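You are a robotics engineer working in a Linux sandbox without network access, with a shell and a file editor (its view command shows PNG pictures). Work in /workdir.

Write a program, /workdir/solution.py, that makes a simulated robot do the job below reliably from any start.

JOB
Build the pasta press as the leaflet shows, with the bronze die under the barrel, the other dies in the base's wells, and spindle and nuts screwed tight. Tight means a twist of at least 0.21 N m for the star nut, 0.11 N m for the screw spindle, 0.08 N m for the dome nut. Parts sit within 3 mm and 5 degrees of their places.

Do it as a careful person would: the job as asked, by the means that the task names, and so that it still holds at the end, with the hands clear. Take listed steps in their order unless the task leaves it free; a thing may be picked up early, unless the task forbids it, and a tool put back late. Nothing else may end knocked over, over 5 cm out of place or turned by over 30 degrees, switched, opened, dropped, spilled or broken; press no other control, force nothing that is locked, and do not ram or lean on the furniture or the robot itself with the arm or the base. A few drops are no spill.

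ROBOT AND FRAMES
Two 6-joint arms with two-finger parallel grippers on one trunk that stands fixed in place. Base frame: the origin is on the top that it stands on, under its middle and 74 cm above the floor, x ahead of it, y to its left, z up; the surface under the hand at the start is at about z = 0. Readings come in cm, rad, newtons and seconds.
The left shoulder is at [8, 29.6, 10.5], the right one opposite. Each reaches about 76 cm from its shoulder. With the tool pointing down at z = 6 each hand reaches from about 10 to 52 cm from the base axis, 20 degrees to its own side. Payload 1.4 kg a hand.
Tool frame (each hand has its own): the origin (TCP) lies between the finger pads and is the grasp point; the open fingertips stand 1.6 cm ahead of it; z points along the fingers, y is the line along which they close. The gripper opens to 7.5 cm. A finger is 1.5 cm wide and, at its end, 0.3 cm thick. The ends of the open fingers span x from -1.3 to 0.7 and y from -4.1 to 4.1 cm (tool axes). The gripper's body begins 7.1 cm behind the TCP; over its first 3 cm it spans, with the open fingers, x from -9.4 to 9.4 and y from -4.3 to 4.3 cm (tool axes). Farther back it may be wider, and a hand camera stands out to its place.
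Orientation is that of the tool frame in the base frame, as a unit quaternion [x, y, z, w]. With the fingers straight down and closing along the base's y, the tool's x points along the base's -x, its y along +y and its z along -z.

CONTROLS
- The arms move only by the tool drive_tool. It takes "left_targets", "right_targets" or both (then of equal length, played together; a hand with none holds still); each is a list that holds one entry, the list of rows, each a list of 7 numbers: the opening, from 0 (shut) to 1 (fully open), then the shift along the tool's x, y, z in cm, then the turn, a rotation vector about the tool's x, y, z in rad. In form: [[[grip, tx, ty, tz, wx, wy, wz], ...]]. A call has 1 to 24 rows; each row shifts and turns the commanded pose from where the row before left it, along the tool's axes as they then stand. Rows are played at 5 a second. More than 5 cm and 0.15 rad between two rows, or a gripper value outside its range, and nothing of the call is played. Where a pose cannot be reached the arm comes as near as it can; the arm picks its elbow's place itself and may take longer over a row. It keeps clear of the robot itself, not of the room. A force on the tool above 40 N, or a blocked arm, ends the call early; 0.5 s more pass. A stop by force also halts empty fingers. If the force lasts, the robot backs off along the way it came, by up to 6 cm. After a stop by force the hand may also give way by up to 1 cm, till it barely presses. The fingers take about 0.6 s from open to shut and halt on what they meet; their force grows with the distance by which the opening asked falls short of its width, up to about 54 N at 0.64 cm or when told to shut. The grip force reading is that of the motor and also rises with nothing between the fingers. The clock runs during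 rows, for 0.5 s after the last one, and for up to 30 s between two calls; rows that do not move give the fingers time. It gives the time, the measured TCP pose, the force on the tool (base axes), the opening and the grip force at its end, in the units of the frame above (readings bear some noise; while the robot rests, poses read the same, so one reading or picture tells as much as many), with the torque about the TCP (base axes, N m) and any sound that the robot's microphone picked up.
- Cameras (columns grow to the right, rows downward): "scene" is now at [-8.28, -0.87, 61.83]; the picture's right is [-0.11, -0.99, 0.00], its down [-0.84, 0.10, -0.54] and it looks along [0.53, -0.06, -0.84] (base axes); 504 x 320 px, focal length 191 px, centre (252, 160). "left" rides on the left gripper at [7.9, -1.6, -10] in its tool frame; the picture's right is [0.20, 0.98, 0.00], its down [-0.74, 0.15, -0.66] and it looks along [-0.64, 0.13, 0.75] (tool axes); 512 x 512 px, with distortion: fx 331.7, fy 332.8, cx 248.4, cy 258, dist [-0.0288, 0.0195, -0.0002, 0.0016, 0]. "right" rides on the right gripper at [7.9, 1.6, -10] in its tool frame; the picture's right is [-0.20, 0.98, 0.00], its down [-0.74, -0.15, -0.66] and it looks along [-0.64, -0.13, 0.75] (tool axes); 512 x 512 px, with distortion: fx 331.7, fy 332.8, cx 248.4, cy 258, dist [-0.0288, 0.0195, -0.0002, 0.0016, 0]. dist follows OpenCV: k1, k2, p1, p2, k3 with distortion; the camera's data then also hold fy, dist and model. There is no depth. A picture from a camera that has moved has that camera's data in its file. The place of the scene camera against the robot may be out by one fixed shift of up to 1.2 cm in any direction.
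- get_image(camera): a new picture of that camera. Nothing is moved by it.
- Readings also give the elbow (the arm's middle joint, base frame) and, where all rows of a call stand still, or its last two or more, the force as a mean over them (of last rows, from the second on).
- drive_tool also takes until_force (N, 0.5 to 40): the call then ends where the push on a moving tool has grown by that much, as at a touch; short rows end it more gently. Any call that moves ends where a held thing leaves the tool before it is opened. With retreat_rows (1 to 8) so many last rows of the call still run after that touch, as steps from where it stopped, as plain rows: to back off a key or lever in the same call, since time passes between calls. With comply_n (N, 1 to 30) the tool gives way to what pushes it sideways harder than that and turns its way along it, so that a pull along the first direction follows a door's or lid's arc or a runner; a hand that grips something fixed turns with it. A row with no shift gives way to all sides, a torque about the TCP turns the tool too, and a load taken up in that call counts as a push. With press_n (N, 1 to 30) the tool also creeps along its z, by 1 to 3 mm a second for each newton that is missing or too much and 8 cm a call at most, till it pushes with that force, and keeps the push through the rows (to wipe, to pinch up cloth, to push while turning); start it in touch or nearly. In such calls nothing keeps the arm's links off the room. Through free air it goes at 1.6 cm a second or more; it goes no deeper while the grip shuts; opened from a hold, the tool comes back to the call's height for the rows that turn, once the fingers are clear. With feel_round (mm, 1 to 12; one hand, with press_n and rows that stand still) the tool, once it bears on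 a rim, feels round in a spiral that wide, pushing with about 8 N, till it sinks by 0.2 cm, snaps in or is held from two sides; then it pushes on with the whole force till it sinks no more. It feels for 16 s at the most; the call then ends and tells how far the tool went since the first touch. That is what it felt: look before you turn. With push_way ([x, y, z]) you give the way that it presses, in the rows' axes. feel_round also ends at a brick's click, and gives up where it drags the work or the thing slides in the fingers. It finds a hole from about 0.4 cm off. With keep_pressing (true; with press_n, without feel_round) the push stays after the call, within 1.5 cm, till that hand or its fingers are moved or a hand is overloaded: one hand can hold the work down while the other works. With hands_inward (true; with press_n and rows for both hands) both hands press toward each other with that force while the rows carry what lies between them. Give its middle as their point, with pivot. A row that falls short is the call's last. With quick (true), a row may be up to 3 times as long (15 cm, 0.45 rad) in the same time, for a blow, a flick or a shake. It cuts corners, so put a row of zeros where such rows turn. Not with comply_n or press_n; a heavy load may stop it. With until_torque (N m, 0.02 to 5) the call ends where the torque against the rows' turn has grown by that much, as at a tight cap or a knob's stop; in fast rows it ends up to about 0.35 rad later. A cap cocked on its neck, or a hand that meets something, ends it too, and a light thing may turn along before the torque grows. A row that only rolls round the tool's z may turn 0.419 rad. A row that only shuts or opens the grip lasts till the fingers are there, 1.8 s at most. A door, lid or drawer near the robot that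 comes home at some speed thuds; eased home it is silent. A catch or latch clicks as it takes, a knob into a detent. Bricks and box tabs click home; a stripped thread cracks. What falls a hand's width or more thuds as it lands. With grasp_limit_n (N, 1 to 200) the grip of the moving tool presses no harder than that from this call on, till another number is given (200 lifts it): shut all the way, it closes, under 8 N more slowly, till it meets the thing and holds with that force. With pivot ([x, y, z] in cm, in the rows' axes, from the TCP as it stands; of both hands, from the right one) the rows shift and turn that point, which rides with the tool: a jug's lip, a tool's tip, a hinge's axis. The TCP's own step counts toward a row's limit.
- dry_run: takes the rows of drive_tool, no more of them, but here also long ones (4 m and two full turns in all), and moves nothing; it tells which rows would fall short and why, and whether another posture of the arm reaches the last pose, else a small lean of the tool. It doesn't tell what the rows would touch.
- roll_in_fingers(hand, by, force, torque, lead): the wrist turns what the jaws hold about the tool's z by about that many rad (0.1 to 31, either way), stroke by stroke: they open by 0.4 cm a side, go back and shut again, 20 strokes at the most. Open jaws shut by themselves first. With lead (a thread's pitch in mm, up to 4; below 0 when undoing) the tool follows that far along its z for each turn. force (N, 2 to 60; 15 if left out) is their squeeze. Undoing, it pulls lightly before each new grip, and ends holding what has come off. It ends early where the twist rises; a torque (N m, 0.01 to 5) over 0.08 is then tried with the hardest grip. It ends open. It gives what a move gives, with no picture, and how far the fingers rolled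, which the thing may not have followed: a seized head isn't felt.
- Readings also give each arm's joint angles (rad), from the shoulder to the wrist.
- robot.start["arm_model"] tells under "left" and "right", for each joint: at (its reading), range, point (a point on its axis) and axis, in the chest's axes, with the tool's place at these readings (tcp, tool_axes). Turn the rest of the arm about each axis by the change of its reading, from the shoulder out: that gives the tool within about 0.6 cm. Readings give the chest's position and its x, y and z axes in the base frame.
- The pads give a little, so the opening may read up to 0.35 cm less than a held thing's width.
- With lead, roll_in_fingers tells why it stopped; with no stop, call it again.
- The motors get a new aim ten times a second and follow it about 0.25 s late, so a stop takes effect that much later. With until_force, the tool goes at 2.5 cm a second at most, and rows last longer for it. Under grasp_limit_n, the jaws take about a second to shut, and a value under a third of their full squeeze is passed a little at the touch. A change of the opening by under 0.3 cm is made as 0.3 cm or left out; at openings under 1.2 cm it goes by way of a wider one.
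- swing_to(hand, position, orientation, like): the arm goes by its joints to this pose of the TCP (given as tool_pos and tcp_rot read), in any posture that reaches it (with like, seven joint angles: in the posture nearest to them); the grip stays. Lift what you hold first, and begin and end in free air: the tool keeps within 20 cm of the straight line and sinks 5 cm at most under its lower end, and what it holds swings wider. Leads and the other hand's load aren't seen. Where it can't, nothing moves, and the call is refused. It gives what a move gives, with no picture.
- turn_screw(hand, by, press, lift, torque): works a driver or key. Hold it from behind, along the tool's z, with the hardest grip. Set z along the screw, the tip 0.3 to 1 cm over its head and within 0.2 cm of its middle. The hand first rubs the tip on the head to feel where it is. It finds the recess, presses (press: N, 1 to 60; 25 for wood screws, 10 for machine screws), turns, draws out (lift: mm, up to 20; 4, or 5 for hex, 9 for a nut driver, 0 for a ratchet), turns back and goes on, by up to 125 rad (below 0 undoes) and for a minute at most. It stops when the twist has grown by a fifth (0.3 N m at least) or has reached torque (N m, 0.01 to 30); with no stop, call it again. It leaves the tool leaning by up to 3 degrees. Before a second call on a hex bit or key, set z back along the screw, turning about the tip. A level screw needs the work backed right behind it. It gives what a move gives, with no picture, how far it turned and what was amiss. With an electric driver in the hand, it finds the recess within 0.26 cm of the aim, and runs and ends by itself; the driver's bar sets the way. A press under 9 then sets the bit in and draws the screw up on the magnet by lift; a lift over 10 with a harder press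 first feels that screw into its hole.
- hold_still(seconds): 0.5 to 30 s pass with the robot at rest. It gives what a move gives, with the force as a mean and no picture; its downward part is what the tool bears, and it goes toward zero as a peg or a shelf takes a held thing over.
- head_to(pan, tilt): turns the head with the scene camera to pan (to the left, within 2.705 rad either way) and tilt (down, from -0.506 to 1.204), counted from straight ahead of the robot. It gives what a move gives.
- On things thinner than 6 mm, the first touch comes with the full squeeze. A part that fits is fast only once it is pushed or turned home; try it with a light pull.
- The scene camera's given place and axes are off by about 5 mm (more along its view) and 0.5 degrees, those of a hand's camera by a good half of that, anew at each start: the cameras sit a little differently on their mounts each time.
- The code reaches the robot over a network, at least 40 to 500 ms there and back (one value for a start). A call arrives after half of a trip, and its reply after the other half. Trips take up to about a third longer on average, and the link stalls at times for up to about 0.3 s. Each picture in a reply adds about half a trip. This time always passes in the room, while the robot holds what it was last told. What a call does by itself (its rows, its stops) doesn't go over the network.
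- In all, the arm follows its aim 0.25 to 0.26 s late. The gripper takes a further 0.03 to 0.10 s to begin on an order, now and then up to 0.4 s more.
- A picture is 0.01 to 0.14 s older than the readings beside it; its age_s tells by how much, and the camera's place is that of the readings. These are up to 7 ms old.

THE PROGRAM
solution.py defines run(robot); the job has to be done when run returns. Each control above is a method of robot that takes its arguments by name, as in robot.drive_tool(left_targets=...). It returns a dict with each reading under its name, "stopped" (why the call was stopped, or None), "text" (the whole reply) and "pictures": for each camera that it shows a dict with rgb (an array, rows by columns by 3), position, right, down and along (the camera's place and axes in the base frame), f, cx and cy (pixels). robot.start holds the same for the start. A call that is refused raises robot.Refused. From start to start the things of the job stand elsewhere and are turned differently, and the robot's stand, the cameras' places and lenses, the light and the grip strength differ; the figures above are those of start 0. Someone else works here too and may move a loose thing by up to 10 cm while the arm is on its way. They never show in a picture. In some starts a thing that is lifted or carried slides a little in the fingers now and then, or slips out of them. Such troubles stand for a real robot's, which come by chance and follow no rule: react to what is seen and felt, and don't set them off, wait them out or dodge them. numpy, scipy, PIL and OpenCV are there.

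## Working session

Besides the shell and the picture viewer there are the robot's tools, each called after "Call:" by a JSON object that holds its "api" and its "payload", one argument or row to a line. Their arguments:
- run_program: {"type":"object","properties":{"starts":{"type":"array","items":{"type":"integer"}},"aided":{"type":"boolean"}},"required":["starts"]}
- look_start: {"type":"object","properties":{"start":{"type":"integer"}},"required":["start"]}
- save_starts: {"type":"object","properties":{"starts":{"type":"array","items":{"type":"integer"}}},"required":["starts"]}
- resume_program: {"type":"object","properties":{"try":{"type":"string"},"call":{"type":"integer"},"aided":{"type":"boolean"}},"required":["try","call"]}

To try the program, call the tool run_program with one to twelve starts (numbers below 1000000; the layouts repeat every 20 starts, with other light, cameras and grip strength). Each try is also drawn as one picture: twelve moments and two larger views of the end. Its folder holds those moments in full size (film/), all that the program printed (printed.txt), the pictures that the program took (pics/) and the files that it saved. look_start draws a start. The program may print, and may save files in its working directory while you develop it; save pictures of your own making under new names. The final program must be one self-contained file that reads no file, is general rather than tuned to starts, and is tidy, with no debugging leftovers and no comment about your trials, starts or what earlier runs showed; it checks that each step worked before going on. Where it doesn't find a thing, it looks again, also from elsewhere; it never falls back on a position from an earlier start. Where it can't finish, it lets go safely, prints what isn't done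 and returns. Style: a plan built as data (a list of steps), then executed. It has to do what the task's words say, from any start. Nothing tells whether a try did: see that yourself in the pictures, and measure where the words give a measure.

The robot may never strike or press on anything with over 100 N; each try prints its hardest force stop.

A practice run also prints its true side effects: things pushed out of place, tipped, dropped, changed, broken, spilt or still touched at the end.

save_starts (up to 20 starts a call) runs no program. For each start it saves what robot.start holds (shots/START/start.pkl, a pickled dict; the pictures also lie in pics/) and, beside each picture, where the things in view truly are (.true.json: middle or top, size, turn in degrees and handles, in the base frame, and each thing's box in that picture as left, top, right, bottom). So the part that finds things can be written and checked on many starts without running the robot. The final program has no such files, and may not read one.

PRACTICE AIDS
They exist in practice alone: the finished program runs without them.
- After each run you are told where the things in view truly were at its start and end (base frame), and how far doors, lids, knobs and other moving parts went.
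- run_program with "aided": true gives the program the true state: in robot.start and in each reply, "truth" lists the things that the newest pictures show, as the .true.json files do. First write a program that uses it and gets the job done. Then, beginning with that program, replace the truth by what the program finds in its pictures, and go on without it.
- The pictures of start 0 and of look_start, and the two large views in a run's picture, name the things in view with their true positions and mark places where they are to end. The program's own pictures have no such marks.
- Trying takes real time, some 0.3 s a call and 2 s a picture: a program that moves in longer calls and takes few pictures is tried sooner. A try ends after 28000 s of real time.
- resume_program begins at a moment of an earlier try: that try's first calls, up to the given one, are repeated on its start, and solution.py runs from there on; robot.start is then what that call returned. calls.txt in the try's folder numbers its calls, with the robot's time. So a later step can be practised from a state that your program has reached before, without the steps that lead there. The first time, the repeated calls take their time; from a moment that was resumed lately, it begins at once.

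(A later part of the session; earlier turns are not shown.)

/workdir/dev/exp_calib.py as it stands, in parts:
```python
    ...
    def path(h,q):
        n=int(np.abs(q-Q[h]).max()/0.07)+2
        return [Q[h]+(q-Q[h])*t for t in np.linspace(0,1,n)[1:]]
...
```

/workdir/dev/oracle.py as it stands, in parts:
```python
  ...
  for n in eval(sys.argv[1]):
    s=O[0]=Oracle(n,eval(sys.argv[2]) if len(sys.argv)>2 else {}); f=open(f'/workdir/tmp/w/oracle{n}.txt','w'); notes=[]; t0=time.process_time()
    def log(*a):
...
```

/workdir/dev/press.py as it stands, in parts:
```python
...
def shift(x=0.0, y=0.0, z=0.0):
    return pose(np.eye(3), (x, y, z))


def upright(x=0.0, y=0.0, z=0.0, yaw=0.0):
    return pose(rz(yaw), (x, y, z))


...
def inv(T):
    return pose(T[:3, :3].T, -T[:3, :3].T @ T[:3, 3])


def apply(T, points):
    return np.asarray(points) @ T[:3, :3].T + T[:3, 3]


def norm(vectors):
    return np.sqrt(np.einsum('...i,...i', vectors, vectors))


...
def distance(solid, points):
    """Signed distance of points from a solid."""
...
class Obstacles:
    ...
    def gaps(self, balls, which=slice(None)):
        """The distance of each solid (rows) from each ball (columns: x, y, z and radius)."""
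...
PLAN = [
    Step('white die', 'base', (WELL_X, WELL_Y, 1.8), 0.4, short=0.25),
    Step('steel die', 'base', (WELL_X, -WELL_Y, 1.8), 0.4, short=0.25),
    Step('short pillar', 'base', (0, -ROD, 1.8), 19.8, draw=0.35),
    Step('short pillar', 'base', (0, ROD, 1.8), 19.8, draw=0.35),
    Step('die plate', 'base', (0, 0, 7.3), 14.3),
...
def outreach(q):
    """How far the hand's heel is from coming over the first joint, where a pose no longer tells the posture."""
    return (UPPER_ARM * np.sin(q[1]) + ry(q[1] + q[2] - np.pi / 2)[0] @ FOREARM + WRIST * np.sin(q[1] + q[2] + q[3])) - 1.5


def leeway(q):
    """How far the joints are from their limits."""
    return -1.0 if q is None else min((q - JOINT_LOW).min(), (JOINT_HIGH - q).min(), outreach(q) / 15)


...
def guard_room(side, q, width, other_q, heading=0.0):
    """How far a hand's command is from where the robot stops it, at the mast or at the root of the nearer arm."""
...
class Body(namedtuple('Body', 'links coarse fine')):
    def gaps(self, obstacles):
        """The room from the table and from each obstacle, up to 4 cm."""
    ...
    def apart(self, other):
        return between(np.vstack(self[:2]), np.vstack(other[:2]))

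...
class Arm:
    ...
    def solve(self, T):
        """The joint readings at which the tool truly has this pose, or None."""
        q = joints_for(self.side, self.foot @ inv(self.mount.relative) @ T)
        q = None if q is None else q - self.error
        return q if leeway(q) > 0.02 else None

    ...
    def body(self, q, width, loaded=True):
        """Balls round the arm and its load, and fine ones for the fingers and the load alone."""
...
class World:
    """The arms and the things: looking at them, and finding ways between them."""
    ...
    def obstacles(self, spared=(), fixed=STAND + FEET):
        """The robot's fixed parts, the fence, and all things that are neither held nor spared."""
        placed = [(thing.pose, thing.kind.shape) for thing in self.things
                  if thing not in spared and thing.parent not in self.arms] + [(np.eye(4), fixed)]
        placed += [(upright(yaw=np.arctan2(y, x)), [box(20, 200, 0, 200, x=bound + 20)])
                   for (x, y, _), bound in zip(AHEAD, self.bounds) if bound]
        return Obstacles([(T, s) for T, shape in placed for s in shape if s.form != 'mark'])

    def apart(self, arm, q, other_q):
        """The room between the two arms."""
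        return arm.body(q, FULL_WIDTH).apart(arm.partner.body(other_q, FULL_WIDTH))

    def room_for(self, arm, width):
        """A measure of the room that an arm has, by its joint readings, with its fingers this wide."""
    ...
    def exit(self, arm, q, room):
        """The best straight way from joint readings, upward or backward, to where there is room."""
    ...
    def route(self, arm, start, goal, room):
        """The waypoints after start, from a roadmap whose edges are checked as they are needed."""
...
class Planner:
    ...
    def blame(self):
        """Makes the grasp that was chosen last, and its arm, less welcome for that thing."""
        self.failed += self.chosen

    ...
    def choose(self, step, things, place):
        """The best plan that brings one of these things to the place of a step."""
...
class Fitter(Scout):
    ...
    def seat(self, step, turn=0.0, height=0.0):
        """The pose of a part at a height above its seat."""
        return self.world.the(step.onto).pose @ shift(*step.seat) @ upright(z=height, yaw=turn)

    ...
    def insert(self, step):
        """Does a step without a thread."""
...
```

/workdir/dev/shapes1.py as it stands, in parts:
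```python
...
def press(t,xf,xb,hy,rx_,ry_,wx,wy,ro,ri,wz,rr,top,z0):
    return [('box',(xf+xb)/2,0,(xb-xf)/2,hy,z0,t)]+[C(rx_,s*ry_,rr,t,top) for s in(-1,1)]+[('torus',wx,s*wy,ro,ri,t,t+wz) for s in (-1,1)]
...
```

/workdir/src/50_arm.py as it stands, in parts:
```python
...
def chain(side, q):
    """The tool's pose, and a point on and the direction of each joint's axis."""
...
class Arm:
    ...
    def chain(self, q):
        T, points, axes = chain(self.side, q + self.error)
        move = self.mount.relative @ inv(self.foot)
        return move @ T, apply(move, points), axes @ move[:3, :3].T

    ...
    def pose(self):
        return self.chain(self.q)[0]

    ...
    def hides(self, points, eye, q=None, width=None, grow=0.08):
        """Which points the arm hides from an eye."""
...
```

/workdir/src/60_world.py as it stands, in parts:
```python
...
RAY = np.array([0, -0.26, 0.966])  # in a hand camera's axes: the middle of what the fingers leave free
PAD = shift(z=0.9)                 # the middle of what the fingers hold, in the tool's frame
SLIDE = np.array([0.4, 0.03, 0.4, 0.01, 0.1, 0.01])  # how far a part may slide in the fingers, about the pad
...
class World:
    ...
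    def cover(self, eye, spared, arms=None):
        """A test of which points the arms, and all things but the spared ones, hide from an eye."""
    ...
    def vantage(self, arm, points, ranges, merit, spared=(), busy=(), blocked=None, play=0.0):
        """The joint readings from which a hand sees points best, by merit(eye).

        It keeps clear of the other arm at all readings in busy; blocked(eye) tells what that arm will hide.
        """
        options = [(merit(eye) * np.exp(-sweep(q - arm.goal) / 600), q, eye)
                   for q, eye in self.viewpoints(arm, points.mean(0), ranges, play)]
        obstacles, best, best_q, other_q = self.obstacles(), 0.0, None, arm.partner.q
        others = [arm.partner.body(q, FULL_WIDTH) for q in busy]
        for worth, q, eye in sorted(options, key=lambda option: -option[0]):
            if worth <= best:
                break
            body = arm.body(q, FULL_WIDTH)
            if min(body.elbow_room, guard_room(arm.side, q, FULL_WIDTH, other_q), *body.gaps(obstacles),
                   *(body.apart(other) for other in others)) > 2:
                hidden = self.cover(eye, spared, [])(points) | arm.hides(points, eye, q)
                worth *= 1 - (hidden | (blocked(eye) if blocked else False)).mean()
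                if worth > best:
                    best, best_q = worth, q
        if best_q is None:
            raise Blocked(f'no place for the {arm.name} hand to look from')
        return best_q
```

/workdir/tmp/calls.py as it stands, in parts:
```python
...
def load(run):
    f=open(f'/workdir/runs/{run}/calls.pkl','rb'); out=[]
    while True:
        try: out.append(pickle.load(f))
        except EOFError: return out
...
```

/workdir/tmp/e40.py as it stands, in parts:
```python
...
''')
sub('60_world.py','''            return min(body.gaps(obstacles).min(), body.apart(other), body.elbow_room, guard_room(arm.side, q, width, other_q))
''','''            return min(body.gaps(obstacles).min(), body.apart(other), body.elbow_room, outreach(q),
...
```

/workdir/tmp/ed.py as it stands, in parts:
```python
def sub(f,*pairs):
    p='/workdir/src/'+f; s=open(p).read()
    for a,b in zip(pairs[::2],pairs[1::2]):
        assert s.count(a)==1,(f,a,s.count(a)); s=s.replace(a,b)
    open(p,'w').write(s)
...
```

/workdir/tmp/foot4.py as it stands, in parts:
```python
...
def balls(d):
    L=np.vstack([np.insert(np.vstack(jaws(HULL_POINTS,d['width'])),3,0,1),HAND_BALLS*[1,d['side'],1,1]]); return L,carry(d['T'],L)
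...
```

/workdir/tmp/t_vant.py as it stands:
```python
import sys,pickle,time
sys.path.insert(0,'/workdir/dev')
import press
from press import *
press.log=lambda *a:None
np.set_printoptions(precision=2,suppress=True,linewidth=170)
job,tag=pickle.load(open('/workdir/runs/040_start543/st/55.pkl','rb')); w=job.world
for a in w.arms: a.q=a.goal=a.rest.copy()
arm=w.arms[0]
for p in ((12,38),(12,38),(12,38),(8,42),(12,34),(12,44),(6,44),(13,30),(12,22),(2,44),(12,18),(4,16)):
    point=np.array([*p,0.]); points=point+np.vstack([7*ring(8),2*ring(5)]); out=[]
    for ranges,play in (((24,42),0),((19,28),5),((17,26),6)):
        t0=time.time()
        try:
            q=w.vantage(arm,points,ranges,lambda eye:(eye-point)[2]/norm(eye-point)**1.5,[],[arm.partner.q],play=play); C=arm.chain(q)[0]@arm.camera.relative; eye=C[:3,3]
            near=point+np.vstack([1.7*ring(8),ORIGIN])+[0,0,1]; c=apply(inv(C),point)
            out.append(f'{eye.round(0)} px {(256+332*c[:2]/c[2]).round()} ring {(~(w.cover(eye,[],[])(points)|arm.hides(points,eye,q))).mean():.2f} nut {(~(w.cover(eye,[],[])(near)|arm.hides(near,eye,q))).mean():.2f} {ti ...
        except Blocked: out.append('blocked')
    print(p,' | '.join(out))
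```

```bash
cd /workdir && python3 - <<'E'
import sys
sys.path.insert(0,'/workdir/tmp')
from ed import *
sub('60_world.py','''                hidden = self.cover(eye, spared, [])(points) | arm.hides(points, eye, q)
''','''                ahead = apply(inv(arm.chain(q)[0] @ arm.camera.relative), points)
                hidden = np.abs(ahead[:, :2]).max(1) > FIELD * ahead[:, 2]
                hidden |= self.cover(eye, spared, [])(points) | arm.hides(points, eye, q)
''')
sub('60_world.py','''PAD = shift(z=0.9) ''','''FIELD = 0.74                       # half the width of its picture, for each cm ahead
PAD = shift(z=0.9) ''')
E
python3 build.py exp_foot; cd tmp; python3 t_vant.py | cut -c1-130; cd ..; (OMP_NUM_THREADS=1 nice -n 19 python3 dev/oracle.py "[3,8,4,5,14,1,7,10,15,16,18]" > tmp/oracle37.txt 2>&1 &)
```

```text
(12, 38) blocked | [14. 33. 21.] px [314. 109.] ring 0.85 nut 1.00 0.8s | [12. 39. 19.] px [224.  76.] ring 0.85 nut 1.00 0.9s
(12, 38) blocked | [16. 36. 20.] px [317. 105.] ring 0.85 nut 1.00 0.7s | [10. 42. 19.] px [171.  73.] ring 0.85 nut 1.00 1.0s
(12, 38) blocked | [19. 37. 22.] px [333. 142.] ring 0.77 nut 1.00 0.7s | [15. 36. 21.] px [314.  85.] ring 0.85 nut 1.00 1.0s
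(8, 42) blocked | [10. 40. 19.] px [280. 115.] ring 0.85 nut 1.00 0.9s | [ 3. 40. 19.] px [232.  96.] ring 0.85 nut 1.00 1.0s
(12, 34) blocked | blocked | [21. 36. 23.] px [362. 149.] ring 0.77 nut 1.00 0.8s
(12, 44) [20. 39. 23.] px [256. 167.] ring 0.92 nut 1.00 0.3s | [13. 38. 19.] px [328. 142.] ring 0.92 nut 1.00 0.7s | [10. 44. 17
(6, 44) blocked | [ 4. 43. 19.] px [221.  97.] ring 0.92 nut 1.00 0.7s | [ 9. 42. 16.] px [291. 121.] ring 0.92 nut 1.00 0.9s
(13, 30) blocked | blocked | [12. 22. 18.] px [403. 101.] ring 0.77 nut 1.00 0.8s
(12, 22) blocked | [ 9. 11. 21.] px [337. 162.] ring 0.85 nut 1.00 0.9s | [ 8. 21. 22.] px [334. 100.] ring 0.85 nut 1.00 1.0s
(2, 44) [10. 47. 23.] px [256. 167.] ring 0.92 nut 1.00 0.3s | [ 4. 41. 19.] px [265. 142.] ring 0.92 nut 1.00 0.6s | [ 0. 40. 17.
(12, 18) blocked | [11. 20. 20.] px [257. 102.] ring 0.92 nut 1.00 1.0s | [13. 20. 17.] px [245.  89.] ring 0.92 nut 1.00 0.9s
(4, 16) blocked | [-0. 13. 20.] px [301. 164.] ring 0.85 nut 1.00 0.9s | [ 2.  9. 20.] px [330. 180.] ring 0.85 nut 1.00 1.2s
```

Call:
{"api": "run_program", "payload": {
  "starts": [503,543,528,548],
  "aided": true
}}

```text
start 503: the program ran to its end; ended at 158 s after 39 calls; force stops 0; side effects: pp nut is still touched; picture: runs/041_start503/film.png
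truly, at the start (base frame, cm): press base middle [27.6, 7.8, 10.8], turned -89.0 degrees; short pillar middle [43.6, 37.2, 3.6], turned -79.0 degrees; long pillar middle [42.5, 42.6, 5.6], turned -79.0 degrees; brass washer middle [36.4, 41.3, 1.8], turned -79.0 degrees; short pillar middle [45.8, 26.4, 3.6], turned -78.0 degrees; long pillar middle [44.7, 31.8, 5.6], turned -78.0 degrees; brass washer middle [37.5, 35.9, 1.8], turned -78.0 degrees; die plate middle [24.4, -11.8, 0.7], turned -94.0 degrees; crosshead bar middle [28.8, 31.4, 1.1], turned -92.0 degrees; bronze die middle [43.5, 4.7, 0.7], turned -78.0 degrees; white die middle [37.0, -6.7, 0.7], turned -98.0 degrees; steel die middle [34.5, 51.4, 0.7], turned -59.0 degrees; brass barrel middle [36.0, -21.7, 3.1], turned -96.0 degrees; nylon piston middle [15.3, -26.6, 2.5], turned -76.0 degrees; hand wheel middle [34.0, -35.3, 1.2], turned -80.0 degrees; star nut middle [25.3, 49.1, 1.0], turned -118.0 degrees
truly, at the end (base frame, cm): press base middle [27.6, 7.8, 10.8], turned -89.0 degrees; short pillar middle [43.6, 37.2, 3.6], turned -79.0 degrees; long pillar middle [42.5, 42.6, 5.6], turned -79.0 degrees; brass washer middle [36.4, 41.3, 1.8], turned -79.0 degrees; short pillar middle [45.8, 26.4, 3.6], turned -78.0 degrees; long pillar middle [44.7, 31.8, 5.6], turned -78.0 degrees; brass washer middle [37.5, 35.9, 1.8], turned -78.0 degrees; die plate middle [24.4, -11.8, 0.7], turned -94.0 degrees; crosshead bar middle [28.8, 31.4, 1.1], turned -92.0 degrees; bronze die middle [43.5, 4.7, 0.7], turned -78.0 degrees; white die middle [37.0, -6.7, 0.7], turned -98.0 degrees; steel die middle [34.5, 51.4, 0.7], turned -59.0 degrees; brass barrel middle [36.0, -21.7, 3.1], turned -96.0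 degrees; nylon piston middle [15.3, -26.6, 2.5], turned -76.0 degrees; hand wheel middle [34.0, -35.3, 1.2], turned -80.0 degrees; star nut middle [21.7, 43.0, 25.7], turned -66.0 degrees
fetch: no free way for the left arm
held left 2.77
real 272 cpu 68

start 543: the program ran to its end; ended at 146 s after 42 calls; force stops 0; side effects: pp nut is still touched; picture: runs/041_start543/film.png
truly, at the start (base frame, cm): press base middle [27.6, 7.8, 10.8], turned -89.0 degrees; short pillar middle [43.6, 37.1, 3.6], turned -78.0 degrees; long pillar middle [42.5, 42.5, 5.6], turned -78.0 degrees; short pillar middle [45.8, 26.4, 3.6], turned -78.0 degrees; long pillar middle [44.7, 31.7, 5.6], turned -78.0 degrees; die plate middle [24.4, -11.8, 0.7], turned -94.0 degrees; crosshead bar middle [28.8, 31.4, 1.1], turned -92.0 degrees; bronze die middle [43.5, 4.7, 0.7], turned -78.0 degrees; white die middle [37.0, -6.7, 0.7], turned -98.0 degrees; steel die middle [34.5, 51.4, 0.7], turned -59.0 degrees; brass barrel middle [36.0, -21.7, 3.1], turned -96.0 degrees; nylon piston middle [15.3, -26.6, 2.5], turned -76.0 degrees; hand wheel middle [34.0, -35.3, 1.2], turned -80.0 degrees; star nut middle [25.3, 49.1, 1.0], turned -118.0 degrees; screw spindle middle [38.9, 27.7, 6.8], turned -77.0 degrees; dome nut middle [15.8, -20.4, 1.0], turned -82.0 degrees
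truly, at the end (base frame, cm): press base middle [27.6, 7.8, 10.8], turned -89.0 degrees; short pillar middle [43.6, 37.1, 3.6], turned -78.0 degrees; long pillar middle [42.5, 42.5, 5.6], turned -78.0 degrees; brass washer middle [36.4, 41.3, 1.8], turned -78.0 degrees; short pillar middle [45.8, 26.4, 3.6], turned -78.0 degrees; long pillar middle [44.7, 31.7, 5.6], turned -78.0 degrees; brass washer middle [37.5, 35.9, 1.8], turned -78.0 degrees; die plate middle [24.4, -11.8, 0.7], turned -94.0 degrees; crosshead bar middle [28.8, 31.4, 1.1], turned -92.0 degrees; bronze die middle [43.5, 4.7, 0.7], turned -78.0 degrees; white die middle [37.0, -6.7, 0.7], turned -98.0 degrees; steel die middle [34.5, 51.4, 0.7], turned -59.0 degrees; brass barrel middle [36.0, -21.7, 3.1], turned -96.0 degrees; nylon piston middle [15.3, -26.6, 2.5], turned -76.0 degrees; hand wheel middle [34.0, -35.3, 1.2], turned -80.0 degrees; star nut middle [21.6, 42.8, 25.6], turned 149.0 degrees
fetch: the star nut is not where it should be
held left 2.78
real 213 cpu 44

start 528: the program ran to its end; ended at 213 s after 66 calls; force stops 0; side effects: pp nut is still touched; picture: runs/041_start528/film.png
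truly, at the start (base frame, cm): press base middle [28.5, 14.8, 10.8], turned -97.0 degrees; short pillar middle [36.0, 42.3, 3.6], turned -80.0 degrees; long pillar middle [35.0, 47.7, 5.6], turned -80.0 degrees; brass washer middle [28.9, 46.6, 1.8], turned -80.0 degrees; short pillar middle [37.8, 31.4, 3.6], turned -80.0 degrees; long pillar middle [36.9, 36.9, 5.6], turned -80.0 degrees; brass washer middle [29.8, 41.2, 1.8], turned -80.0 degrees; die plate middle [13.6, -0.5, 0.7], turned -81.0 degrees; crosshead bar middle [14.9, 24.5, 1.1], turned -93.0 degrees; bronze die middle [35.2, 0.3, 0.7], turned -72.0 degrees; white die middle [26.0, -8.6, 0.7], turned -116.0 degrees; steel die middle [33.5, 56.4, 0.7], turned -97.0 degrees; brass barrel middle [31.4, -16.6, 3.1], turned -87.0 degrees; nylon piston middle [9.3, -13.5, 2.5], turned -77.0 degrees; hand wheel middle [29.7, -30.3, 1.2], turned -66.0 degrees; star nut middle [11.2, 39.4, 1.0], turned -115.0 degrees
truly, at the end (base frame, cm): press base middle [28.5, 14.8, 10.8], turned -97.0 degrees; short pillar middle [36.0, 42.3, 3.6], turned -80.0 degrees; long pillar middle [35.0, 47.7, 5.6], turned -80.0 degrees; brass washer middle [28.9, 46.6, 1.8], turned -80.0 degrees; short pillar middle [37.8, 31.4, 3.6], turned -80.0 degrees; long pillar middle [36.9, 36.9, 5.6], turned -80.0 degrees; brass washer middle [29.8, 41.2, 1.8], turned -80.0 degrees; die plate middle [13.5, -0.3, 0.7], turned -80.0 degrees; crosshead bar middle [14.9, 24.5, 1.1], turned -93.0 degrees; bronze die middle [35.2, 0.3, 0.7], turned -72.0 degrees; white die middle [26.0, -8.6, 0.7], turned -116.0 degrees; steel die middle [33.5, 56.4, 0.7], turned -97.0 degrees; brass barrel middle [31.4, -16.6, 3.1], turned -87.0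 degrees; nylon piston middle [9.3, -13.5, 2.5], turned -77.0 degrees; hand wheel middle [29.7, -30.3, 1.2], turned -66.0 degrees; star nut middle [22.0, 42.2, 24.6], turned 150.0 degrees
fetch: the left arm fell short
fetch: no free way for the left arm
held left 2.76
real 328 cpu 73

start 548: the program ran to its end; ended at 226 s after 70 calls; force stops 0; side effects: pp nut is still touched; picture: runs/041_start548/film.png
truly, at the start (base frame, cm): press base middle [28.5, 14.8, 10.8], turned -97.0 degrees; short pillar middle [35.5, 42.6, 3.6], turned -78.0 degrees; long pillar middle [34.4, 48.0, 5.6], turned -64.0 degrees; brass washer middle [28.5, 46.7, 1.8], turned -78.0 degrees; short pillar middle [37.8, 31.9, 3.6], turned -79.0 degrees; long pillar middle [36.7, 37.2, 5.6], turned -78.0 degrees; die plate middle [13.6, -0.5, 0.7], turned -81.0 degrees; crosshead bar middle [14.9, 24.5, 1.1], turned -93.0 degrees; bronze die middle [35.2, 0.3, 0.7], turned -72.0 degrees; white die middle [26.0, -8.6, 0.7], turned -116.0 degrees; steel die middle [33.5, 56.4, 0.7], turned -97.0 degrees; brass barrel middle [31.4, -16.6, 3.1], turned -87.0 degrees; nylon piston middle [9.3, -13.5, 2.5], turned -77.0 degrees; hand wheel middle [29.7, -30.3, 1.2], turned -66.0 degrees; star nut middle [7.0, 45.6, 1.0], turned -60.0 degrees; screw spindle middle [30.8, 33.2, 6.8], turned -78.0 degrees
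truly, at the end (base frame, cm): press base middle [28.5, 14.8, 10.8], turned -97.0 degrees; short pillar middle [35.5, 42.6, 3.6], turned -78.0 degrees; long pillar middle [34.4, 48.0, 5.6], turned -64.0 degrees; brass washer middle [28.5, 46.7, 1.8], turned -78.0 degrees; short pillar middle [37.8, 31.9, 3.6], turned -79.0 degrees; long pillar middle [36.7, 37.2, 5.6], turned -78.0 degrees; brass washer middle [29.5, 41.3, 1.8], turned -78.0 degrees; die plate middle [13.5, -0.4, 0.7], turned -81.0 degrees; crosshead bar middle [14.9, 24.5, 1.1], turned -93.0 degrees; bronze die middle [35.2, 0.3, 0.7], turned -72.0 degrees; white die middle [26.0, -8.6, 0.7], turned -116.0 degrees; steel die middle [33.5, 56.4, 0.7], turned -97.0 degrees; brass barrel middle [31.4, -16.6, 3.1], turned -87.0 degrees; nylon piston middle [9.3, -13.5, 2.5], turned -77.0 degrees; hand wheel middle [29.7, -30.3, 1.2], turned -66.0 degrees; star nut middle [21.8, 42.4, 24.5], turned 150.0 degrees
fetch: the left arm fell short
fetch: no free way for the left arm
held left 2.77
real 341 cpu 74
```

```bash
cd /workdir; cat tmp/oracle37.txt | cut -c1-250; for s in 503 543 528 548; do echo == $s; grep -v "approach\|option\|sight\|slack" runs/041_start$s/log.txt | awk '/NUT|search/{f=1} f' | cut -c1-200 | head -60; done
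```

```text
3 sim 1687 (gripped 181) calls 844 pics 215 cpu 88 ['5:  4.9', '7: staged 0.9', 'l108', '14: staged 7.3', 'l108', 'l114', 'l108'] {} [np.float64(0.37), np.float64(0.32), np.float64(0.37), np.float64(0.53)]
8 sim 1790 (gripped 185) calls 882 pics 221 cpu 97 ['s', 's', 's', 's', 's', '0: no watcher', '3: staged 0.3', '5:  4.9', '10: staged 2.1', 'l108', '14: staged 3.7', 'l108', 'l108', 'l102'] {} [np.float64(0.37), np.float64(0.47), np.float64(0.36), np
4 sim 1614 (gripped 180) calls 814 pics 206 cpu 64 ['5:  5.3', 'l108', 'l114', 'l114', 'l108'] {} [np.float64(0.37), np.float64(0.38), np.float64(0.33), np.float64(0.52)]
5 sim 1626 (gripped 184) calls 815 pics 203 cpu 90 ['0: no watcher', '5:  5.2', 'l108', 'l108', 'l114', 'l102'] {} [np.float64(0.36), np.float64(0.47), np.float64(0.37), np.float64(0.52)]
== 503
  25   90.9 search ['star nut'] [12. 36.  0.]
  26   97.3    travel left [-1.2 -0.0 -0.5 mm 0.0 -0.4 0.5 deg] False
  27   97.3    look left crosshead 0.89 d1.2; star nut 0.89 d1.0
  27   97.3 found star nut 0.85 [11.65 38.34] 2.81
  27   97.3 SAVED 0 real 137 cpu 28
  27   97.3 NUT star nut [11.64 38.34 -0.  ]
  27   97.3 grasp left 8.20 -40 True
  29  119.0    travel left [-0.0 0.8 -0.3 mm -0.3 -0.0 0.0 deg] False
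  30  119.0    look left star nut 0.87 d1.1
  33  121.7    look left star nut 0.89 d0.2
  35  125.3 gripped 2.77 off [-1.0 -0.1 -0.2 mm 0.1 -0.0 -0.2 deg]
  36  127.5 blocked
  37  142.8    travel left [1.7 1.3 -0.3 mm 0.1 0.5 -0.1 deg] False
  37  142.8 TROUBLE no free way for the left arm
  39  158.4    look scene rack 0.87 d0.1; base 0.85 d0.1; die plate 0.87 d0.1; crosshead 0.94 d0.1; wheel 0.85 d0.2; barrel 0.85 d0.2; piston 0.86 d0.1; white die 0.92 d0.1; steel die 0.96 d0.1; bronz
== 543
  26   92.5 search ['star nut'] [12. 52.  0.]
  27   97.9    travel left [-1.4 0.8 -1.2 mm -0.2 -0.3 -0.5 deg] False
  28   97.9    look left star nut 0.91 d1.1
  28   97.9 found star nut 0.84 [12.92 38.19] -1.38
  28   97.9 SAVED 0 real 134 cpu 27
  28   97.9 NUT star nut [12.91 38.16 -0.  ]
  28   97.9 grasp left 7.32 -40 True
  29  117.9     truth star nut [11.9 38.3  1. ] -> [15.6 47.1  1. ] tilt 0
  29  117.9    travel left [-0.3 0.7 -0.6 mm 0.0 0.0 0.3 deg] False
  30  117.9    look left star nut 0.14 d0.0
  30  117.9 forget star nut
  30  117.9 TROUBLE the star nut is not where it should be
  31  123.9    travel left [0.4 -0.3 -0.4 mm -0.1 0.3 -0.0 deg] False
  32  123.9    look scene rack 0.89 d0.3; base 0.90 d0.3; die plate 0.90 d0.4; crosshead 0.94 d0.4; wheel 0.87 d0.6; barrel 0.91 d0.5; piston 0.91 d0.5; white die 0.96 d0.4; steel die 0.96 d0.4; bronz
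  32  123.9 found star nut 0.74 [16.83 47.2 ] 1.69
  32  123.9 grasp left 1.57 35 False
  33  130.2    travel left [-0.8 -0.8 -0.4 mm -0.3 -0.1 0.4 deg] False
  34  130.2    look left star nut 0.94 d1.1; star nut 0.90 d1.5
  37  133.8    look left star nut 0.92 d0.6
  39  137.8 gripped 2.78 off [0.0 0.1 -0.1 mm -0.1 0.2 -0.0 deg]
  41  144.9    travel left [-0.8 0.4 -0.2 mm -0.4 0.2 -0.8 deg] True
== 528
  27   87.5 search ['star nut', 'star nut'] [12. 48.  0.]
  28   92.3    travel left [-0.7 0.8 -1.2 mm -0.1 -0.1 -0.3 deg] False
  29   92.3    look left rack 0.94 d1.1; crosshead 0.97 d1.1
  29   92.3 found star nut 0.93 [ 7.29 45.8 ] 0.52
  29   92.3 found star nut 0.81 [11.53 39.5 ] -1.49
  29   92.3 SAVED 0 real 130 cpu 26
  29   92.3 NUT star nut [11.53 39.51 -0.  ]
  29   92.3 grasp left 5.45 -20 True
  30  106.8    travel left [-0.5 0.5 -1.2 mm -0.2 0.1 0.0 deg] False
  31  106.8    look left crosshead 0.91 d0.4; star nut 0.92 d0.5; star nut 0.82 d0.7
  33  109.7 TROUBLE the left arm fell short
  36  118.1    travel left [0.9 -0.6 -0.8 mm -0.2 0.1 0.1 deg] False
  37  118.1    look scene rack 0.87 d0.3; base 0.86 d0.3; die plate 0.96 d0.4; crosshead 0.96 d0.4; wheel 0.86 d0.5; barrel 0.94 d0.5; piston 0.89 d0.4; white die 0.93 d0.4; steel die 0.98 d0.4; bronz
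  37  118.1 grasp left 8.64 -40 True
  38  136.1    travel left [-0.6 0.7 -0.8 mm -0.1 0.1 0.2 deg] False
  39  136.1    look left crosshead 0.91 d1.1; star nut 0.89 d1.1; star nut 0.86 d1.1
  42  139.0    look left crosshead 0.87 d0.6; star nut 0.91 d0.6; star nut 0.81 d0.7
  44  142.8 gripped 3.11 off [-0.6 1.1 -0.4 mm -0.2 -0.2 0.3 deg]
  45  145.0 blocked
  46  157.8    travel left [1.7 -1.7 -0.0 mm 0.3 0.3 0.1 deg] False
  46  157.8 TROUBLE no free way for the left arm
  48  172.1    look scene rack 0.87 d0.4; base 0.86 d0.4; die plate 0.96 d0.4; crosshead 0.96 d0.4; wheel 0.84 d0.5; barrel 0.95 d0.5; piston 0.89 d0.4; white die 0.93 d0.4; steel die 0.98 d0.4; bronz
  50  182.1    travel left [0.6 -0.0 -0.4 mm -0.1 -0.0 -0.2 deg] False
  51  182.1    look left base 0.93 d2.6; die plate 0.92 d2.6; white die 0.81 d2.6; star nut 0.84 d1.3
  55  186.8    look left base 0.94 d1.4; die plate 0.96 d1.4; white die 0.78 d1.1; star nut 0.74 d4.3
  55  186.8 grasp left 1.68 35 False
  57  194.8    travel left [0.3 -1.2 -1.9 mm 0.1 0.3 0.6 deg] False
  58  194.8    look left die plate 1.00 d0.8; white die 0.77 d1.0; leaflet 0.71 d0.8; star nut 0.83 d1.1
  61  198.0    look left die plate 0.94 d0.7; white die 0.76 d0.7; leaflet 1.00 d0.7; star nut 0.84 d0.3
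  63  201.8     truth star nut [21.3 -2.6  1.2] -> [21.  -2.9  1. ] tilt 0
  63  201.8 gripped 2.76 off [-1.1 -0.9 -0.1 mm -0.0 -0.2 -0.0 deg]
  66  213.2    travel left [-0.0 -0.8 -0.2 mm 0.3 -0.1 0.1 deg] False
== 548
  26   88.2 search ['star nut', 'star nut'] [ 2. 42.  0.]
  27   94.3    travel left [-0.1 -0.3 0.6 mm -0.1 -0.1 0.1 deg] False
  28   94.3    look left 
  28   94.3 found star nut 0.84 [ 7.81 45.47] 1.58
  28   94.3 search ['star nut'] [14. 36.  0.]
  30  103.0    travel left [0.1 -0.1 1.1 mm -0.1 -0.2 -0.2 deg] False
  31  103.0    look left rack 0.83 d1.2; crosshead 0.90 d1.1; steel die 0.55 d1.2; star nut 0.91 d3.1; washer 0.81 d1.4; washer 0.80 d1.2
  31  103.0 found star nut 0.80 [11.75 39.24] 0.61
  31  103.0 SAVED 0 real 140 cpu 29
  31  103.0 NUT star nut [11.75 39.24 -0.  ]
  31  103.0 grasp left 4.33 -20 True
  32  116.2    travel left [-0.9 0.5 -0.5 mm -0.3 -0.3 -0.1 deg] False
  33  116.2    look left crosshead 0.91 d0.4; star nut 0.93 d0.5; star nut 0.79 d0.3
  36  119.6    look left crosshead 0.91 d0.6; star nut 0.90 d0.6; star nut 0.85 d0.5
  37  120.9 TROUBLE the left arm fell short
  40  129.2    travel left [1.6 0.3 0.7 mm 0.2 -0.1 0.3 deg] False
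  41  129.2    look scene rack 0.86 d0.6; base 0.86 d0.6; die plate 0.85 d0.5; crosshead 0.94 d0.5; wheel 0.89 d0.6; barrel 0.92 d0.6; piston 0.95 d0.5; white die 0.93 d0.6; steel die 0.98 d0.6; bronz
  41  129.2 grasp left 5.96 -40 True
  42  145.1    travel left [-1.0 0.3 -0.6 mm 0.1 -0.3 -0.4 deg] False
  43  145.1    look left crosshead 0.85 d1.2; star nut 0.91 d1.3; star nut 0.89 d1.4
  46  148.2    look left crosshead 0.86 d0.7; star nut 0.91 d0.7; star nut 0.78 d0.7
  48  152.7 gripped 3.13 off [0.4 0.9 1.0 mm -0.1 0.2 0.1 deg]
  49  155.0 blocked
  50  169.0    travel left [1.5 -1.1 0.0 mm 0.3 0.2 0.1 deg] False
  50  169.0 TROUBLE no free way for the left arm
  52  182.9    look scene rack 0.86 d0.5; base 0.87 d0.5; die plate 0.85 d0.4; crosshead 0.94 d0.4; wheel 0.88 d0.5; barrel 0.93 d0.5; piston 0.95 d0.4; white die 0.93 d0.5; steel die 0.98 d0.5; bronz
  54  195.7    travel left [-2.0 -0.1 0.5 mm 0.0 -0.3 -0.1 deg] False
  55  195.7    look left base 0.94 d2.8; die plate 0.92 d2.5; white die 0.82 d2.7; star nut 0.83 d1.1
  59  200.4    look left base 0.85 d0.4; die plate 0.97 d0.5; white die 0.74 d0.4; star nut 0.81 d0.6
  59  200.4 grasp left 1.60 35 False
  61  208.5    travel left [-0.1 -0.1 -1.2 mm 0.1 0.3 0.3 deg] False
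  62  208.5    look left base 0.74 d1.8; die plate 0.99 d1.6; white die 0.68 d1.7; leaflet 0.97 d2.5; star nut 0.81 d1.6
  65  211.8    look left die plate 0.94 d1.0; white die 0.77 d0.8; leaflet 0.97 d0.9; star nut 0.89 d0.7
  67  215.8 gripped 2.77 off [-0.4 0.2 -0.3 mm -0.2 -0.4 -0.1 deg]
  70  226.0    travel left [1.7 1.5 -1.4 mm -0.2 0.0 -0.2 deg] False
```

```bash
cd /workdir/tmp && cat > t_block.py <<'E'
import sys,pickle,time
sys.path.insert(0,'/workdir/dev')
import press
from press import *
press.log=lambda *a:None
np.set_printoptions(precision=2,suppress=True,linewidth=170)
for f in ('041_start503/st/27','041_start528/st/29','041_start548/st/31'):
    job,tag=pickle.load(open(f'/workdir/runs/{f}.pkl','rb')); w=job.world; P=job.planner
    nut=min([t for t in w.things if t.name=='star nut'],key=lambda t:norm(t.middle-[6,30,0])); step=PLAN[14]
    for k in range(2):
        t0=time.time(); plan=P.choose(step,[nut],job.seat(step)); g=plan.grasp; arm=g.arm; P.blame()
        print(f,g.cost,g.tilt,plan.spot[:2,3],'%.1fs'%(time.time()-t0))
        home=nut.parent,nut.relative; src=nut.pose
        nut.parent,nut.relative=arm,inv(g.hold); arm.load=nut
        def parts(q):
            b=arm.body(q,g.width); return np.array([b.gaps(w.obstacles()).min(),b.apart(arm.partner.body(arm.partner.rest,7.5)),b.elbow_room,outreach(q),guard_room(arm.side,q,g.width,arm.partner.rest),leeway(q)])
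        arm.partner.q=arm.partner.rest
        room=w.room_for(arm,g.width)
        for T in (shift(z=5)@src@g.hold,shift(z=3)@plan.spot@upright(yaw=g.turn)@g.hold):
            q=arm.solve(T); way=w.exit(arm,q,room); print('   ',q,parts(q),len(way),parts(way[-1]))
        try: print('   route',len(w.route(arm,arm.rest,way[-1],room)))
        except Blocked as e: print('   ',e)
        nut.parent,nut.relative=home; arm.load=None
E
python3 t_block.py
```

```text
041_start503/st/27 8.20079149300212 -40 [6.32 9.57] 13.5s
    [-0.39  0.18  2.22  1.46  1.79 -0.23] [ 0.36 45.54  0.72 19.38 -0.06  0.07] 2 [ 1.07 45.64  1.09 20.05  0.32  0.04]
    [ 2.22 -0.06  2.48  1.    2.22 -1.12] [ 2.9  26.75  6.36 15.51  2.52  0.53] 1 [ 2.9  26.75  6.36 15.51  2.52  0.53]
    no free way for the left arm
041_start503/st/27 15.539050837143616 -40 [  6.46 -10.43] 13.6s
    [-0.39  0.18  2.22  1.46  1.79 -0.23] [ 0.36 45.54  0.72 19.38 -0.06  0.07] 2 [ 1.07 45.64  1.09 20.05  0.32  0.04]
    [1.15 0.43 1.88 0.78 0.86 1.76] [ 2.9   9.23 21.31 32.12  5.19  0.3 ] 1 [ 2.9   9.23 21.31 32.12  5.19  0.3 ]
   route 2
041_start528/st/29 5.451244138743969 -20 [26.3   1.07] 8.2s
    [-0.62 -0.2   2.34  1.32  1.71 -0.49] [ 0.26 40.09  1.72 14.84  0.39  0.22] 6 [ 3.4  40.54  2.44 16.39  1.6   0.03]
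    [ 1.25  0.4   1.73  1.08  1.86 -1.34] [ 1.56 14.23 19.55 32.17  4.    0.46] 2 [ 1.86 13.83 19.31 32.24  4.    0.42]
   route 3
041_start528/st/29 8.964126125423645 -40 [11.32 10.85] 12.9s
    [-0.73  0.21  2.17  1.44  1.72 -0.21] [ 0.26 47.29  0.47 20.56 -0.25  0.09] 3 [ 1.53 47.59  1.05 21.94  1.27  0.04]
    [ 2.09 -0.07  2.47  0.99  2.17 -1.12] [ 2.24 24.73  5.72 15.73  2.94  0.54] 1 [ 2.24 24.73  5.72 15.73  2.94  0.54]
   route 2
041_start548/st/31 4.327434369886992 -20 [22.42  1.07] 7.1s
    [-0.62 -0.2   2.33  1.31  1.71 -0.48] [ 0.49 40.3   1.77 14.96  0.47  0.23] 6 [ 3.44 40.7   2.69 16.47  1.69  0.03]
    [ 1.35  0.35  1.79  1.1   1.86 -1.24] [ 2.9  11.35 18.27 30.67  6.26  0.44] 1 [ 2.9  11.35 18.27 30.67  6.26  0.44]
   route 3
041_start548/st/31 5.954449391865816 -40 [11.44 10.43] 10.4s
    [-0.72  0.21  2.16  1.44  1.71 -0.2 ] [ 0.48 47.29  0.55 20.72 -0.05  0.09] 3 [ 1.73 46.64  1.06 21.11  1.15  0.03]
    [ 2.08 -0.07  2.49  0.98  2.18 -1.13] [ 1.76 24.65  5.76 15.52  2.75  0.55] 1 [ 1.76 24.65  5.76 15.52  2.75  0.55]
    no free way for the left arm
```

```bash
cd /workdir/tmp && cat > t_block2.py <<'E'
import sys,pickle,time
sys.path.insert(0,'/workdir/dev')
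import press
from press import *
press.log=lambda *a:None
np.set_printoptions(precision=2,suppress=True,linewidth=170)
old=World.samples
def new(self,arm,start,goal):
    yield from old(self,arm,start,goal)
    for q,other in ((start,goal),(goal,start))*3:
        share,lift=self.random.uniform(0,[0.7,0.4])
        near=q+[share*(other[0]-q[0]),-lift,0,0,0,0]
        yield near if leeway(near)>.05 else None
for f,goal in (('041_start503/st/27',[2.22,-.06,2.48,1,2.22,-1.12]),('041_start528/st/29',[2.09,-.07,2.47,.99,2.17,-1.12]),('041_start548/st/31',[2.08,-.07,2.49,.98,2.18,-1.13])):
    job,tag=pickle.load(open(f'/workdir/runs/{f}.pkl','rb')); w=job.world; arm=w.arms[0]; arm.partner.q=arm.partner.rest; goal=np.array(goal)
    room=w.room_for(arm,2.9)
    def parts(q):
        b=arm.body(q,2.9); return np.array([b.gaps(w.obstacles()).min(),b.apart(arm.partner.body(arm.partner.rest,7.5)),b.elbow_room,outreach(q),guard_room(arm.side,q,2.9,arm.partner.rest),leeway(q)])
    for t in np.linspace(0,1,12): print('  ',t.round(2),parts(goal+t*(arm.rest-goal)))
    for s in (old,new):
        World.samples=s; res=[]; t0=time.time()
        for k in range(6):
            try: res.append(len(w.route(arm,arm.rest,goal,room)))
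            except Blocked: res.append('-')
        print(f,s.__name__,res,'%.1f'%(time.time()-t0))
E
python3 t_block2.py; cat oracle37.txt | cut -c1-200
```

```text
   0.0 [ 3.39 26.63  6.44 15.57  2.65  0.54]
   0.09 [-1.03 21.96  7.09 16.44  2.35  0.51]
   0.18 [-3.32 18.4   7.86 17.06  3.91  0.49]
   0.27 [ 4.   18.95  8.75 17.39  7.42  0.46]
   0.36 [ 3.9  23.48  9.14 17.44  7.62  0.44]
   0.45 [ 3.95 30.13  8.6  17.18  7.1   0.42]
   0.55 [ 0.37 36.84  8.14 16.62  6.72  0.39]
   0.64 [ 3.2  41.31  7.8  15.75  6.57  0.37]
   0.73 [ 4.   42.26  7.51 14.57  6.69  0.34]
   0.82 [ 4.   39.97  7.41 13.09  7.1   0.32]
   0.91 [ 4.   36.94  7.54 11.31  7.57  0.3 ]
   1.0 [ 4.   33.71  7.94  9.26  8.05  0.27]
041_start503/st/27 samples ['-', '-', '-', '-', 2, '-'] 72.8
041_start503/st/27 new ['-', '-', '-', '-', '-', '-'] 79.8
   0.0 [ 2.26 24.7   5.82 15.81  2.99  0.55]
   0.09 [-2.71 21.02  6.45 16.62  2.23  0.52]
   0.18 [ 1.1  19.18  7.2  17.18  5.01  0.5 ]
   0.27 [ 4.   21.2   8.07 17.46  7.52  0.47]
   0.36 [ 4.   26.36  8.37 17.47  7.66  0.45]
   0.45 [ 2.95 32.93  7.8  17.17  7.15  0.42]
   0.55 [ 0.77 38.39  7.32 16.59  6.79  0.4 ]
   0.64 [ 1.66 41.89  6.87 15.7   6.64  0.37]
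   0.73 [ 3.43 41.9   6.58 14.52  6.76  0.35]
   0.82 [ 4.   39.43  6.5  13.04  7.15  0.32]
   0.91 [ 4.   36.49  6.7  11.29  7.6   0.3 ]
   1.0 [ 4.   33.4   7.18  9.26  8.05  0.27]
041_start528/st/29 samples ['-', '-', '-', '-', '-', 3] 66.6
041_start528/st/29 new ['-', '-', 3, 2, '-', 4] 58.4
   0.0 [ 1.9  24.76  5.71 15.45  2.69  0.56]
   0.09 [-2.96 21.12  6.35 16.34  2.51  0.53]
   0.18 [ 1.12 19.22  7.11 16.96  5.15  0.5 ]
   0.27 [ 4.   21.19  8.01 17.31  7.31  0.48]
   0.36 [ 4.   26.32  8.38 17.37  7.62  0.45]
   0.45 [ 3.07 32.92  7.83 17.12  7.11  0.43]
   0.55 [ 0.74 38.38  7.35 16.57  6.74  0.4 ]
   0.64 [ 1.53 41.88  6.95 15.71  6.6   0.38]
   0.73 [ 3.48 41.89  6.67 14.54  6.72  0.35]
   0.82 [ 4.   39.45  6.6  13.07  7.12  0.32]
   0.91 [ 4.   36.56  6.8  11.3   7.59  0.3 ]
   1.0 [ 4.   33.5   7.29  9.26  8.05  0.27]
041_start548/st/31 samples ['-', '-', 2, '-', '-', '-'] 62.2
041_start548/st/31 new ['-', '-', '-', 3, '-', '-'] 67.4
3 sim 1687 (gripped 181) calls 844 pics 215 cpu 88 ['5:  4.9', '7: staged 0.9', 'l108', '14: staged 7.3', 'l108', 'l114', 'l108'] {} [np.float64(0.37), np.float64(0.32), np.float64(0.37), np.float64(0
8 sim 1790 (gripped 185) calls 882 pics 221 cpu 97 ['s', 's', 's', 's', 's', '0: no watcher', '3: staged 0.3', '5:  4.9', '10: staged 2.1', 'l108', '14: staged 3.7', 'l108', 'l108', 'l102'] {} [np.flo
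4 sim 1614 (gripped 180) calls 814 pics 206 cpu 64 ['5:  5.3', 'l108', 'l114', 'l114', 'l108'] {} [np.float64(0.37), np.float64(0.38), np.float64(0.33), np.float64(0.52)]
5 sim 1626 (gripped 184) calls 815 pics 203 cpu 90 ['0: no watcher', '5:  5.2', 'l108', 'l108', 'l114', 'l102'] {} [np.float64(0.36), np.float64(0.47), np.float64(0.37), np.float64(0.52)]
14 sim 1655 (gripped 180) calls 828 pics 210 cpu 60 ['5:  4.9', 'l108', 'l114', 'l114', '17: staged 0.1', 'l108'] {} [np.float64(0.32), np.float64(0.37), np.float64(0.37), np.float64(0.52)]
1 sim 1672 (gripped 178) calls 839 pics 214 cpu 73 ['5:  4.9', 'l108', '14: staged 1.1', 'l114', 'l114', '17: staged 0.1', 'l114'] {} [np.float64(0.38), np.float64(0.33), np.float64(0.37), np.float64(
7 sim 1662 (gripped 187) calls 839 pics 211 cpu 60 ['5:  4.9', 'l108', 'l102', 'l108', '16: staged 0.0', 'l102'] {} [np.float64(0.36), np.float64(0.37), np.float64(0.46), np.float64(0.35)]
10 sim 1664 (gripped 182) calls 834 pics 214 cpu 60 ['3: staged 0.3', '5:  5.3', 'l108', 'l120', 'l114', '16: staged 0.0', 'l108'] {} [np.float64(0.36), np.float64(0.37), np.float64(0.32), np.float64(
15 sim 1680 (gripped 178) calls 839 pics 214 cpu 62 ['3: staged 0.4', '5:  4.9', 'l108', '14: staged 1.1', 'l114', 'l114', 'l114'] {} [np.float64(0.37), np.float64(0.33), np.float64(0.38), np.float64(
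16 sim 1610 (gripped 182) calls 817 pics 210 cpu 60 ['3: staged 0.4', '5:  4.9', 'l108', 'l120', 'l114', 'l108'] {} [np.float64(0.36), np.float64(0.36), np.float64(0.33), np.float64(0.52)]
18 sim 1679 (gripped 184) calls 840 pics 213 cpu 69 ['s', '5:  4.9', 'l108', '14: staged 1.0', 'l108', 'l114', 'l102'] {} [np.float64(0.37), np.float64(0.46), np.float64(0.37), np.float64(0.52)]
```

```bash
cd /workdir/tmp && cat > foot7.py <<'E'
from foot4 import *
from scipy.optimize import least_squares
S=[]
for d in D:
    side,q=d['side'],d['q']; L,B=balls(d); foot=shift(6,-30*side); sh=foot@upright(yaw=side*q[0]); up=sh@pose(ry(q[1]),(2,0,10.5))
    rest=min((distance(s,apply(inv(f),B[:,:3]))-B[:,3]).min() for f,s in zip((foot,sh,sh),GUARDS))
    rest=min(rest,(distance(GUARDS[3],apply(inv(up),B[:-1,:3]))-B[:-1,3]).min(),distance(SOLE,apply(inv(foot),B[-1,:3]))-B[-1,3])
    S.append((rest,inv(up)@d['T'],side))
rest=np.array([s[0] for s in S]); M=np.array([s[1] for s in S]); side=np.array([s[2] for s in S])
def cam(x):
    g=[]
    for c in x[4:].reshape(-1,3):
        p=np.column_stack([np.full(len(S),c[0]),c[1]*side,np.full(len(S),c[2]),np.ones(len(S))]); P=np.einsum('nij,nj->ni',M,p)[:,:3]
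        g.append(distance(box(x[0],x[1],-3.3,29,x=x[2]),P)-x[3])
    return np.min(g,0)
def rep(x):
    c=cam(x); g=np.minimum(c,rest); m=c<rest; print(x.round(2),'cam-limited',m.sum(),np.percentile(g[m],[0,10,50,90,100]).round(2),'all sd %.2f'%g.std(),'>.7:',(g>.7).sum())
x0=np.array([3.3,3.3,0,1.8,8.7,1.7,-10.9]); rep(x0)
for x in (x0,np.r_[x0[:4],8.7,.7,-10.9,8.7,2.7,-10.9],np.r_[x0[:4],8.7,1.7,-9.9,8.7,1.7,-11.9]):
    r=least_squares(lambda x:np.r_[np.minimum(cam(x),rest)-.2,.1*(x[:7]-x0)],x,loss='soft_l1',f_scale=.3); rep(r.x)
c=cam(x0); m=c<rest
P=np.einsum('nij,nj->ni',M,np.column_stack([np.full(len(S),8.7),1.7*side,np.full(len(S),-10.9),np.ones(len(S))]))[:,:3]
for lo in range(0,16,2):
    k=m&(P[:,2]>=lo)&(P[:,2]<lo+2)
    if k.any(): print(lo,k.sum(),np.percentile(c[k],[10,50,90]).round(2))
E
timeout 60 python3 foot7.py
```

```text
[  3.3   3.3   0.    1.8   8.7   1.7 -10.9] cam-limited 93 [-1.67 -0.83 -0.28  0.76  1.54] all sd 0.65 >.7: 33
[  4.54   1.1    1.24   2.62   7.2    1.75 -16.5 ] cam-limited 69 [-0.6  -0.1   0.2   0.51  1.26] all sd 0.58 >.7: 30
[ 11.77  -0.24   8.47   0.05  -4.4    0.01 -16.61  -3.26   0.01 -18.01] cam-limited 124 [0.19 0.2  0.2  0.2  0.25] all sd 0.34 >.7: 0
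[  4.12   1.81   0.82   1.93   9.21   1.8  -17.76   6.6    2.21 -12.35] cam-limited 70 [-0.44 -0.08  0.2   0.43  1.31] all sd 0.58 >.7: 29
2 9 [-0.13  0.2   0.81]
4 29 [-0.89  0.17  0.82]
6 20 [-0.73 -0.23  0.16]
8 13 [-0.89 -0.55  0.68]
10 22 [-0.77 -0.59 -0.3 ]
```

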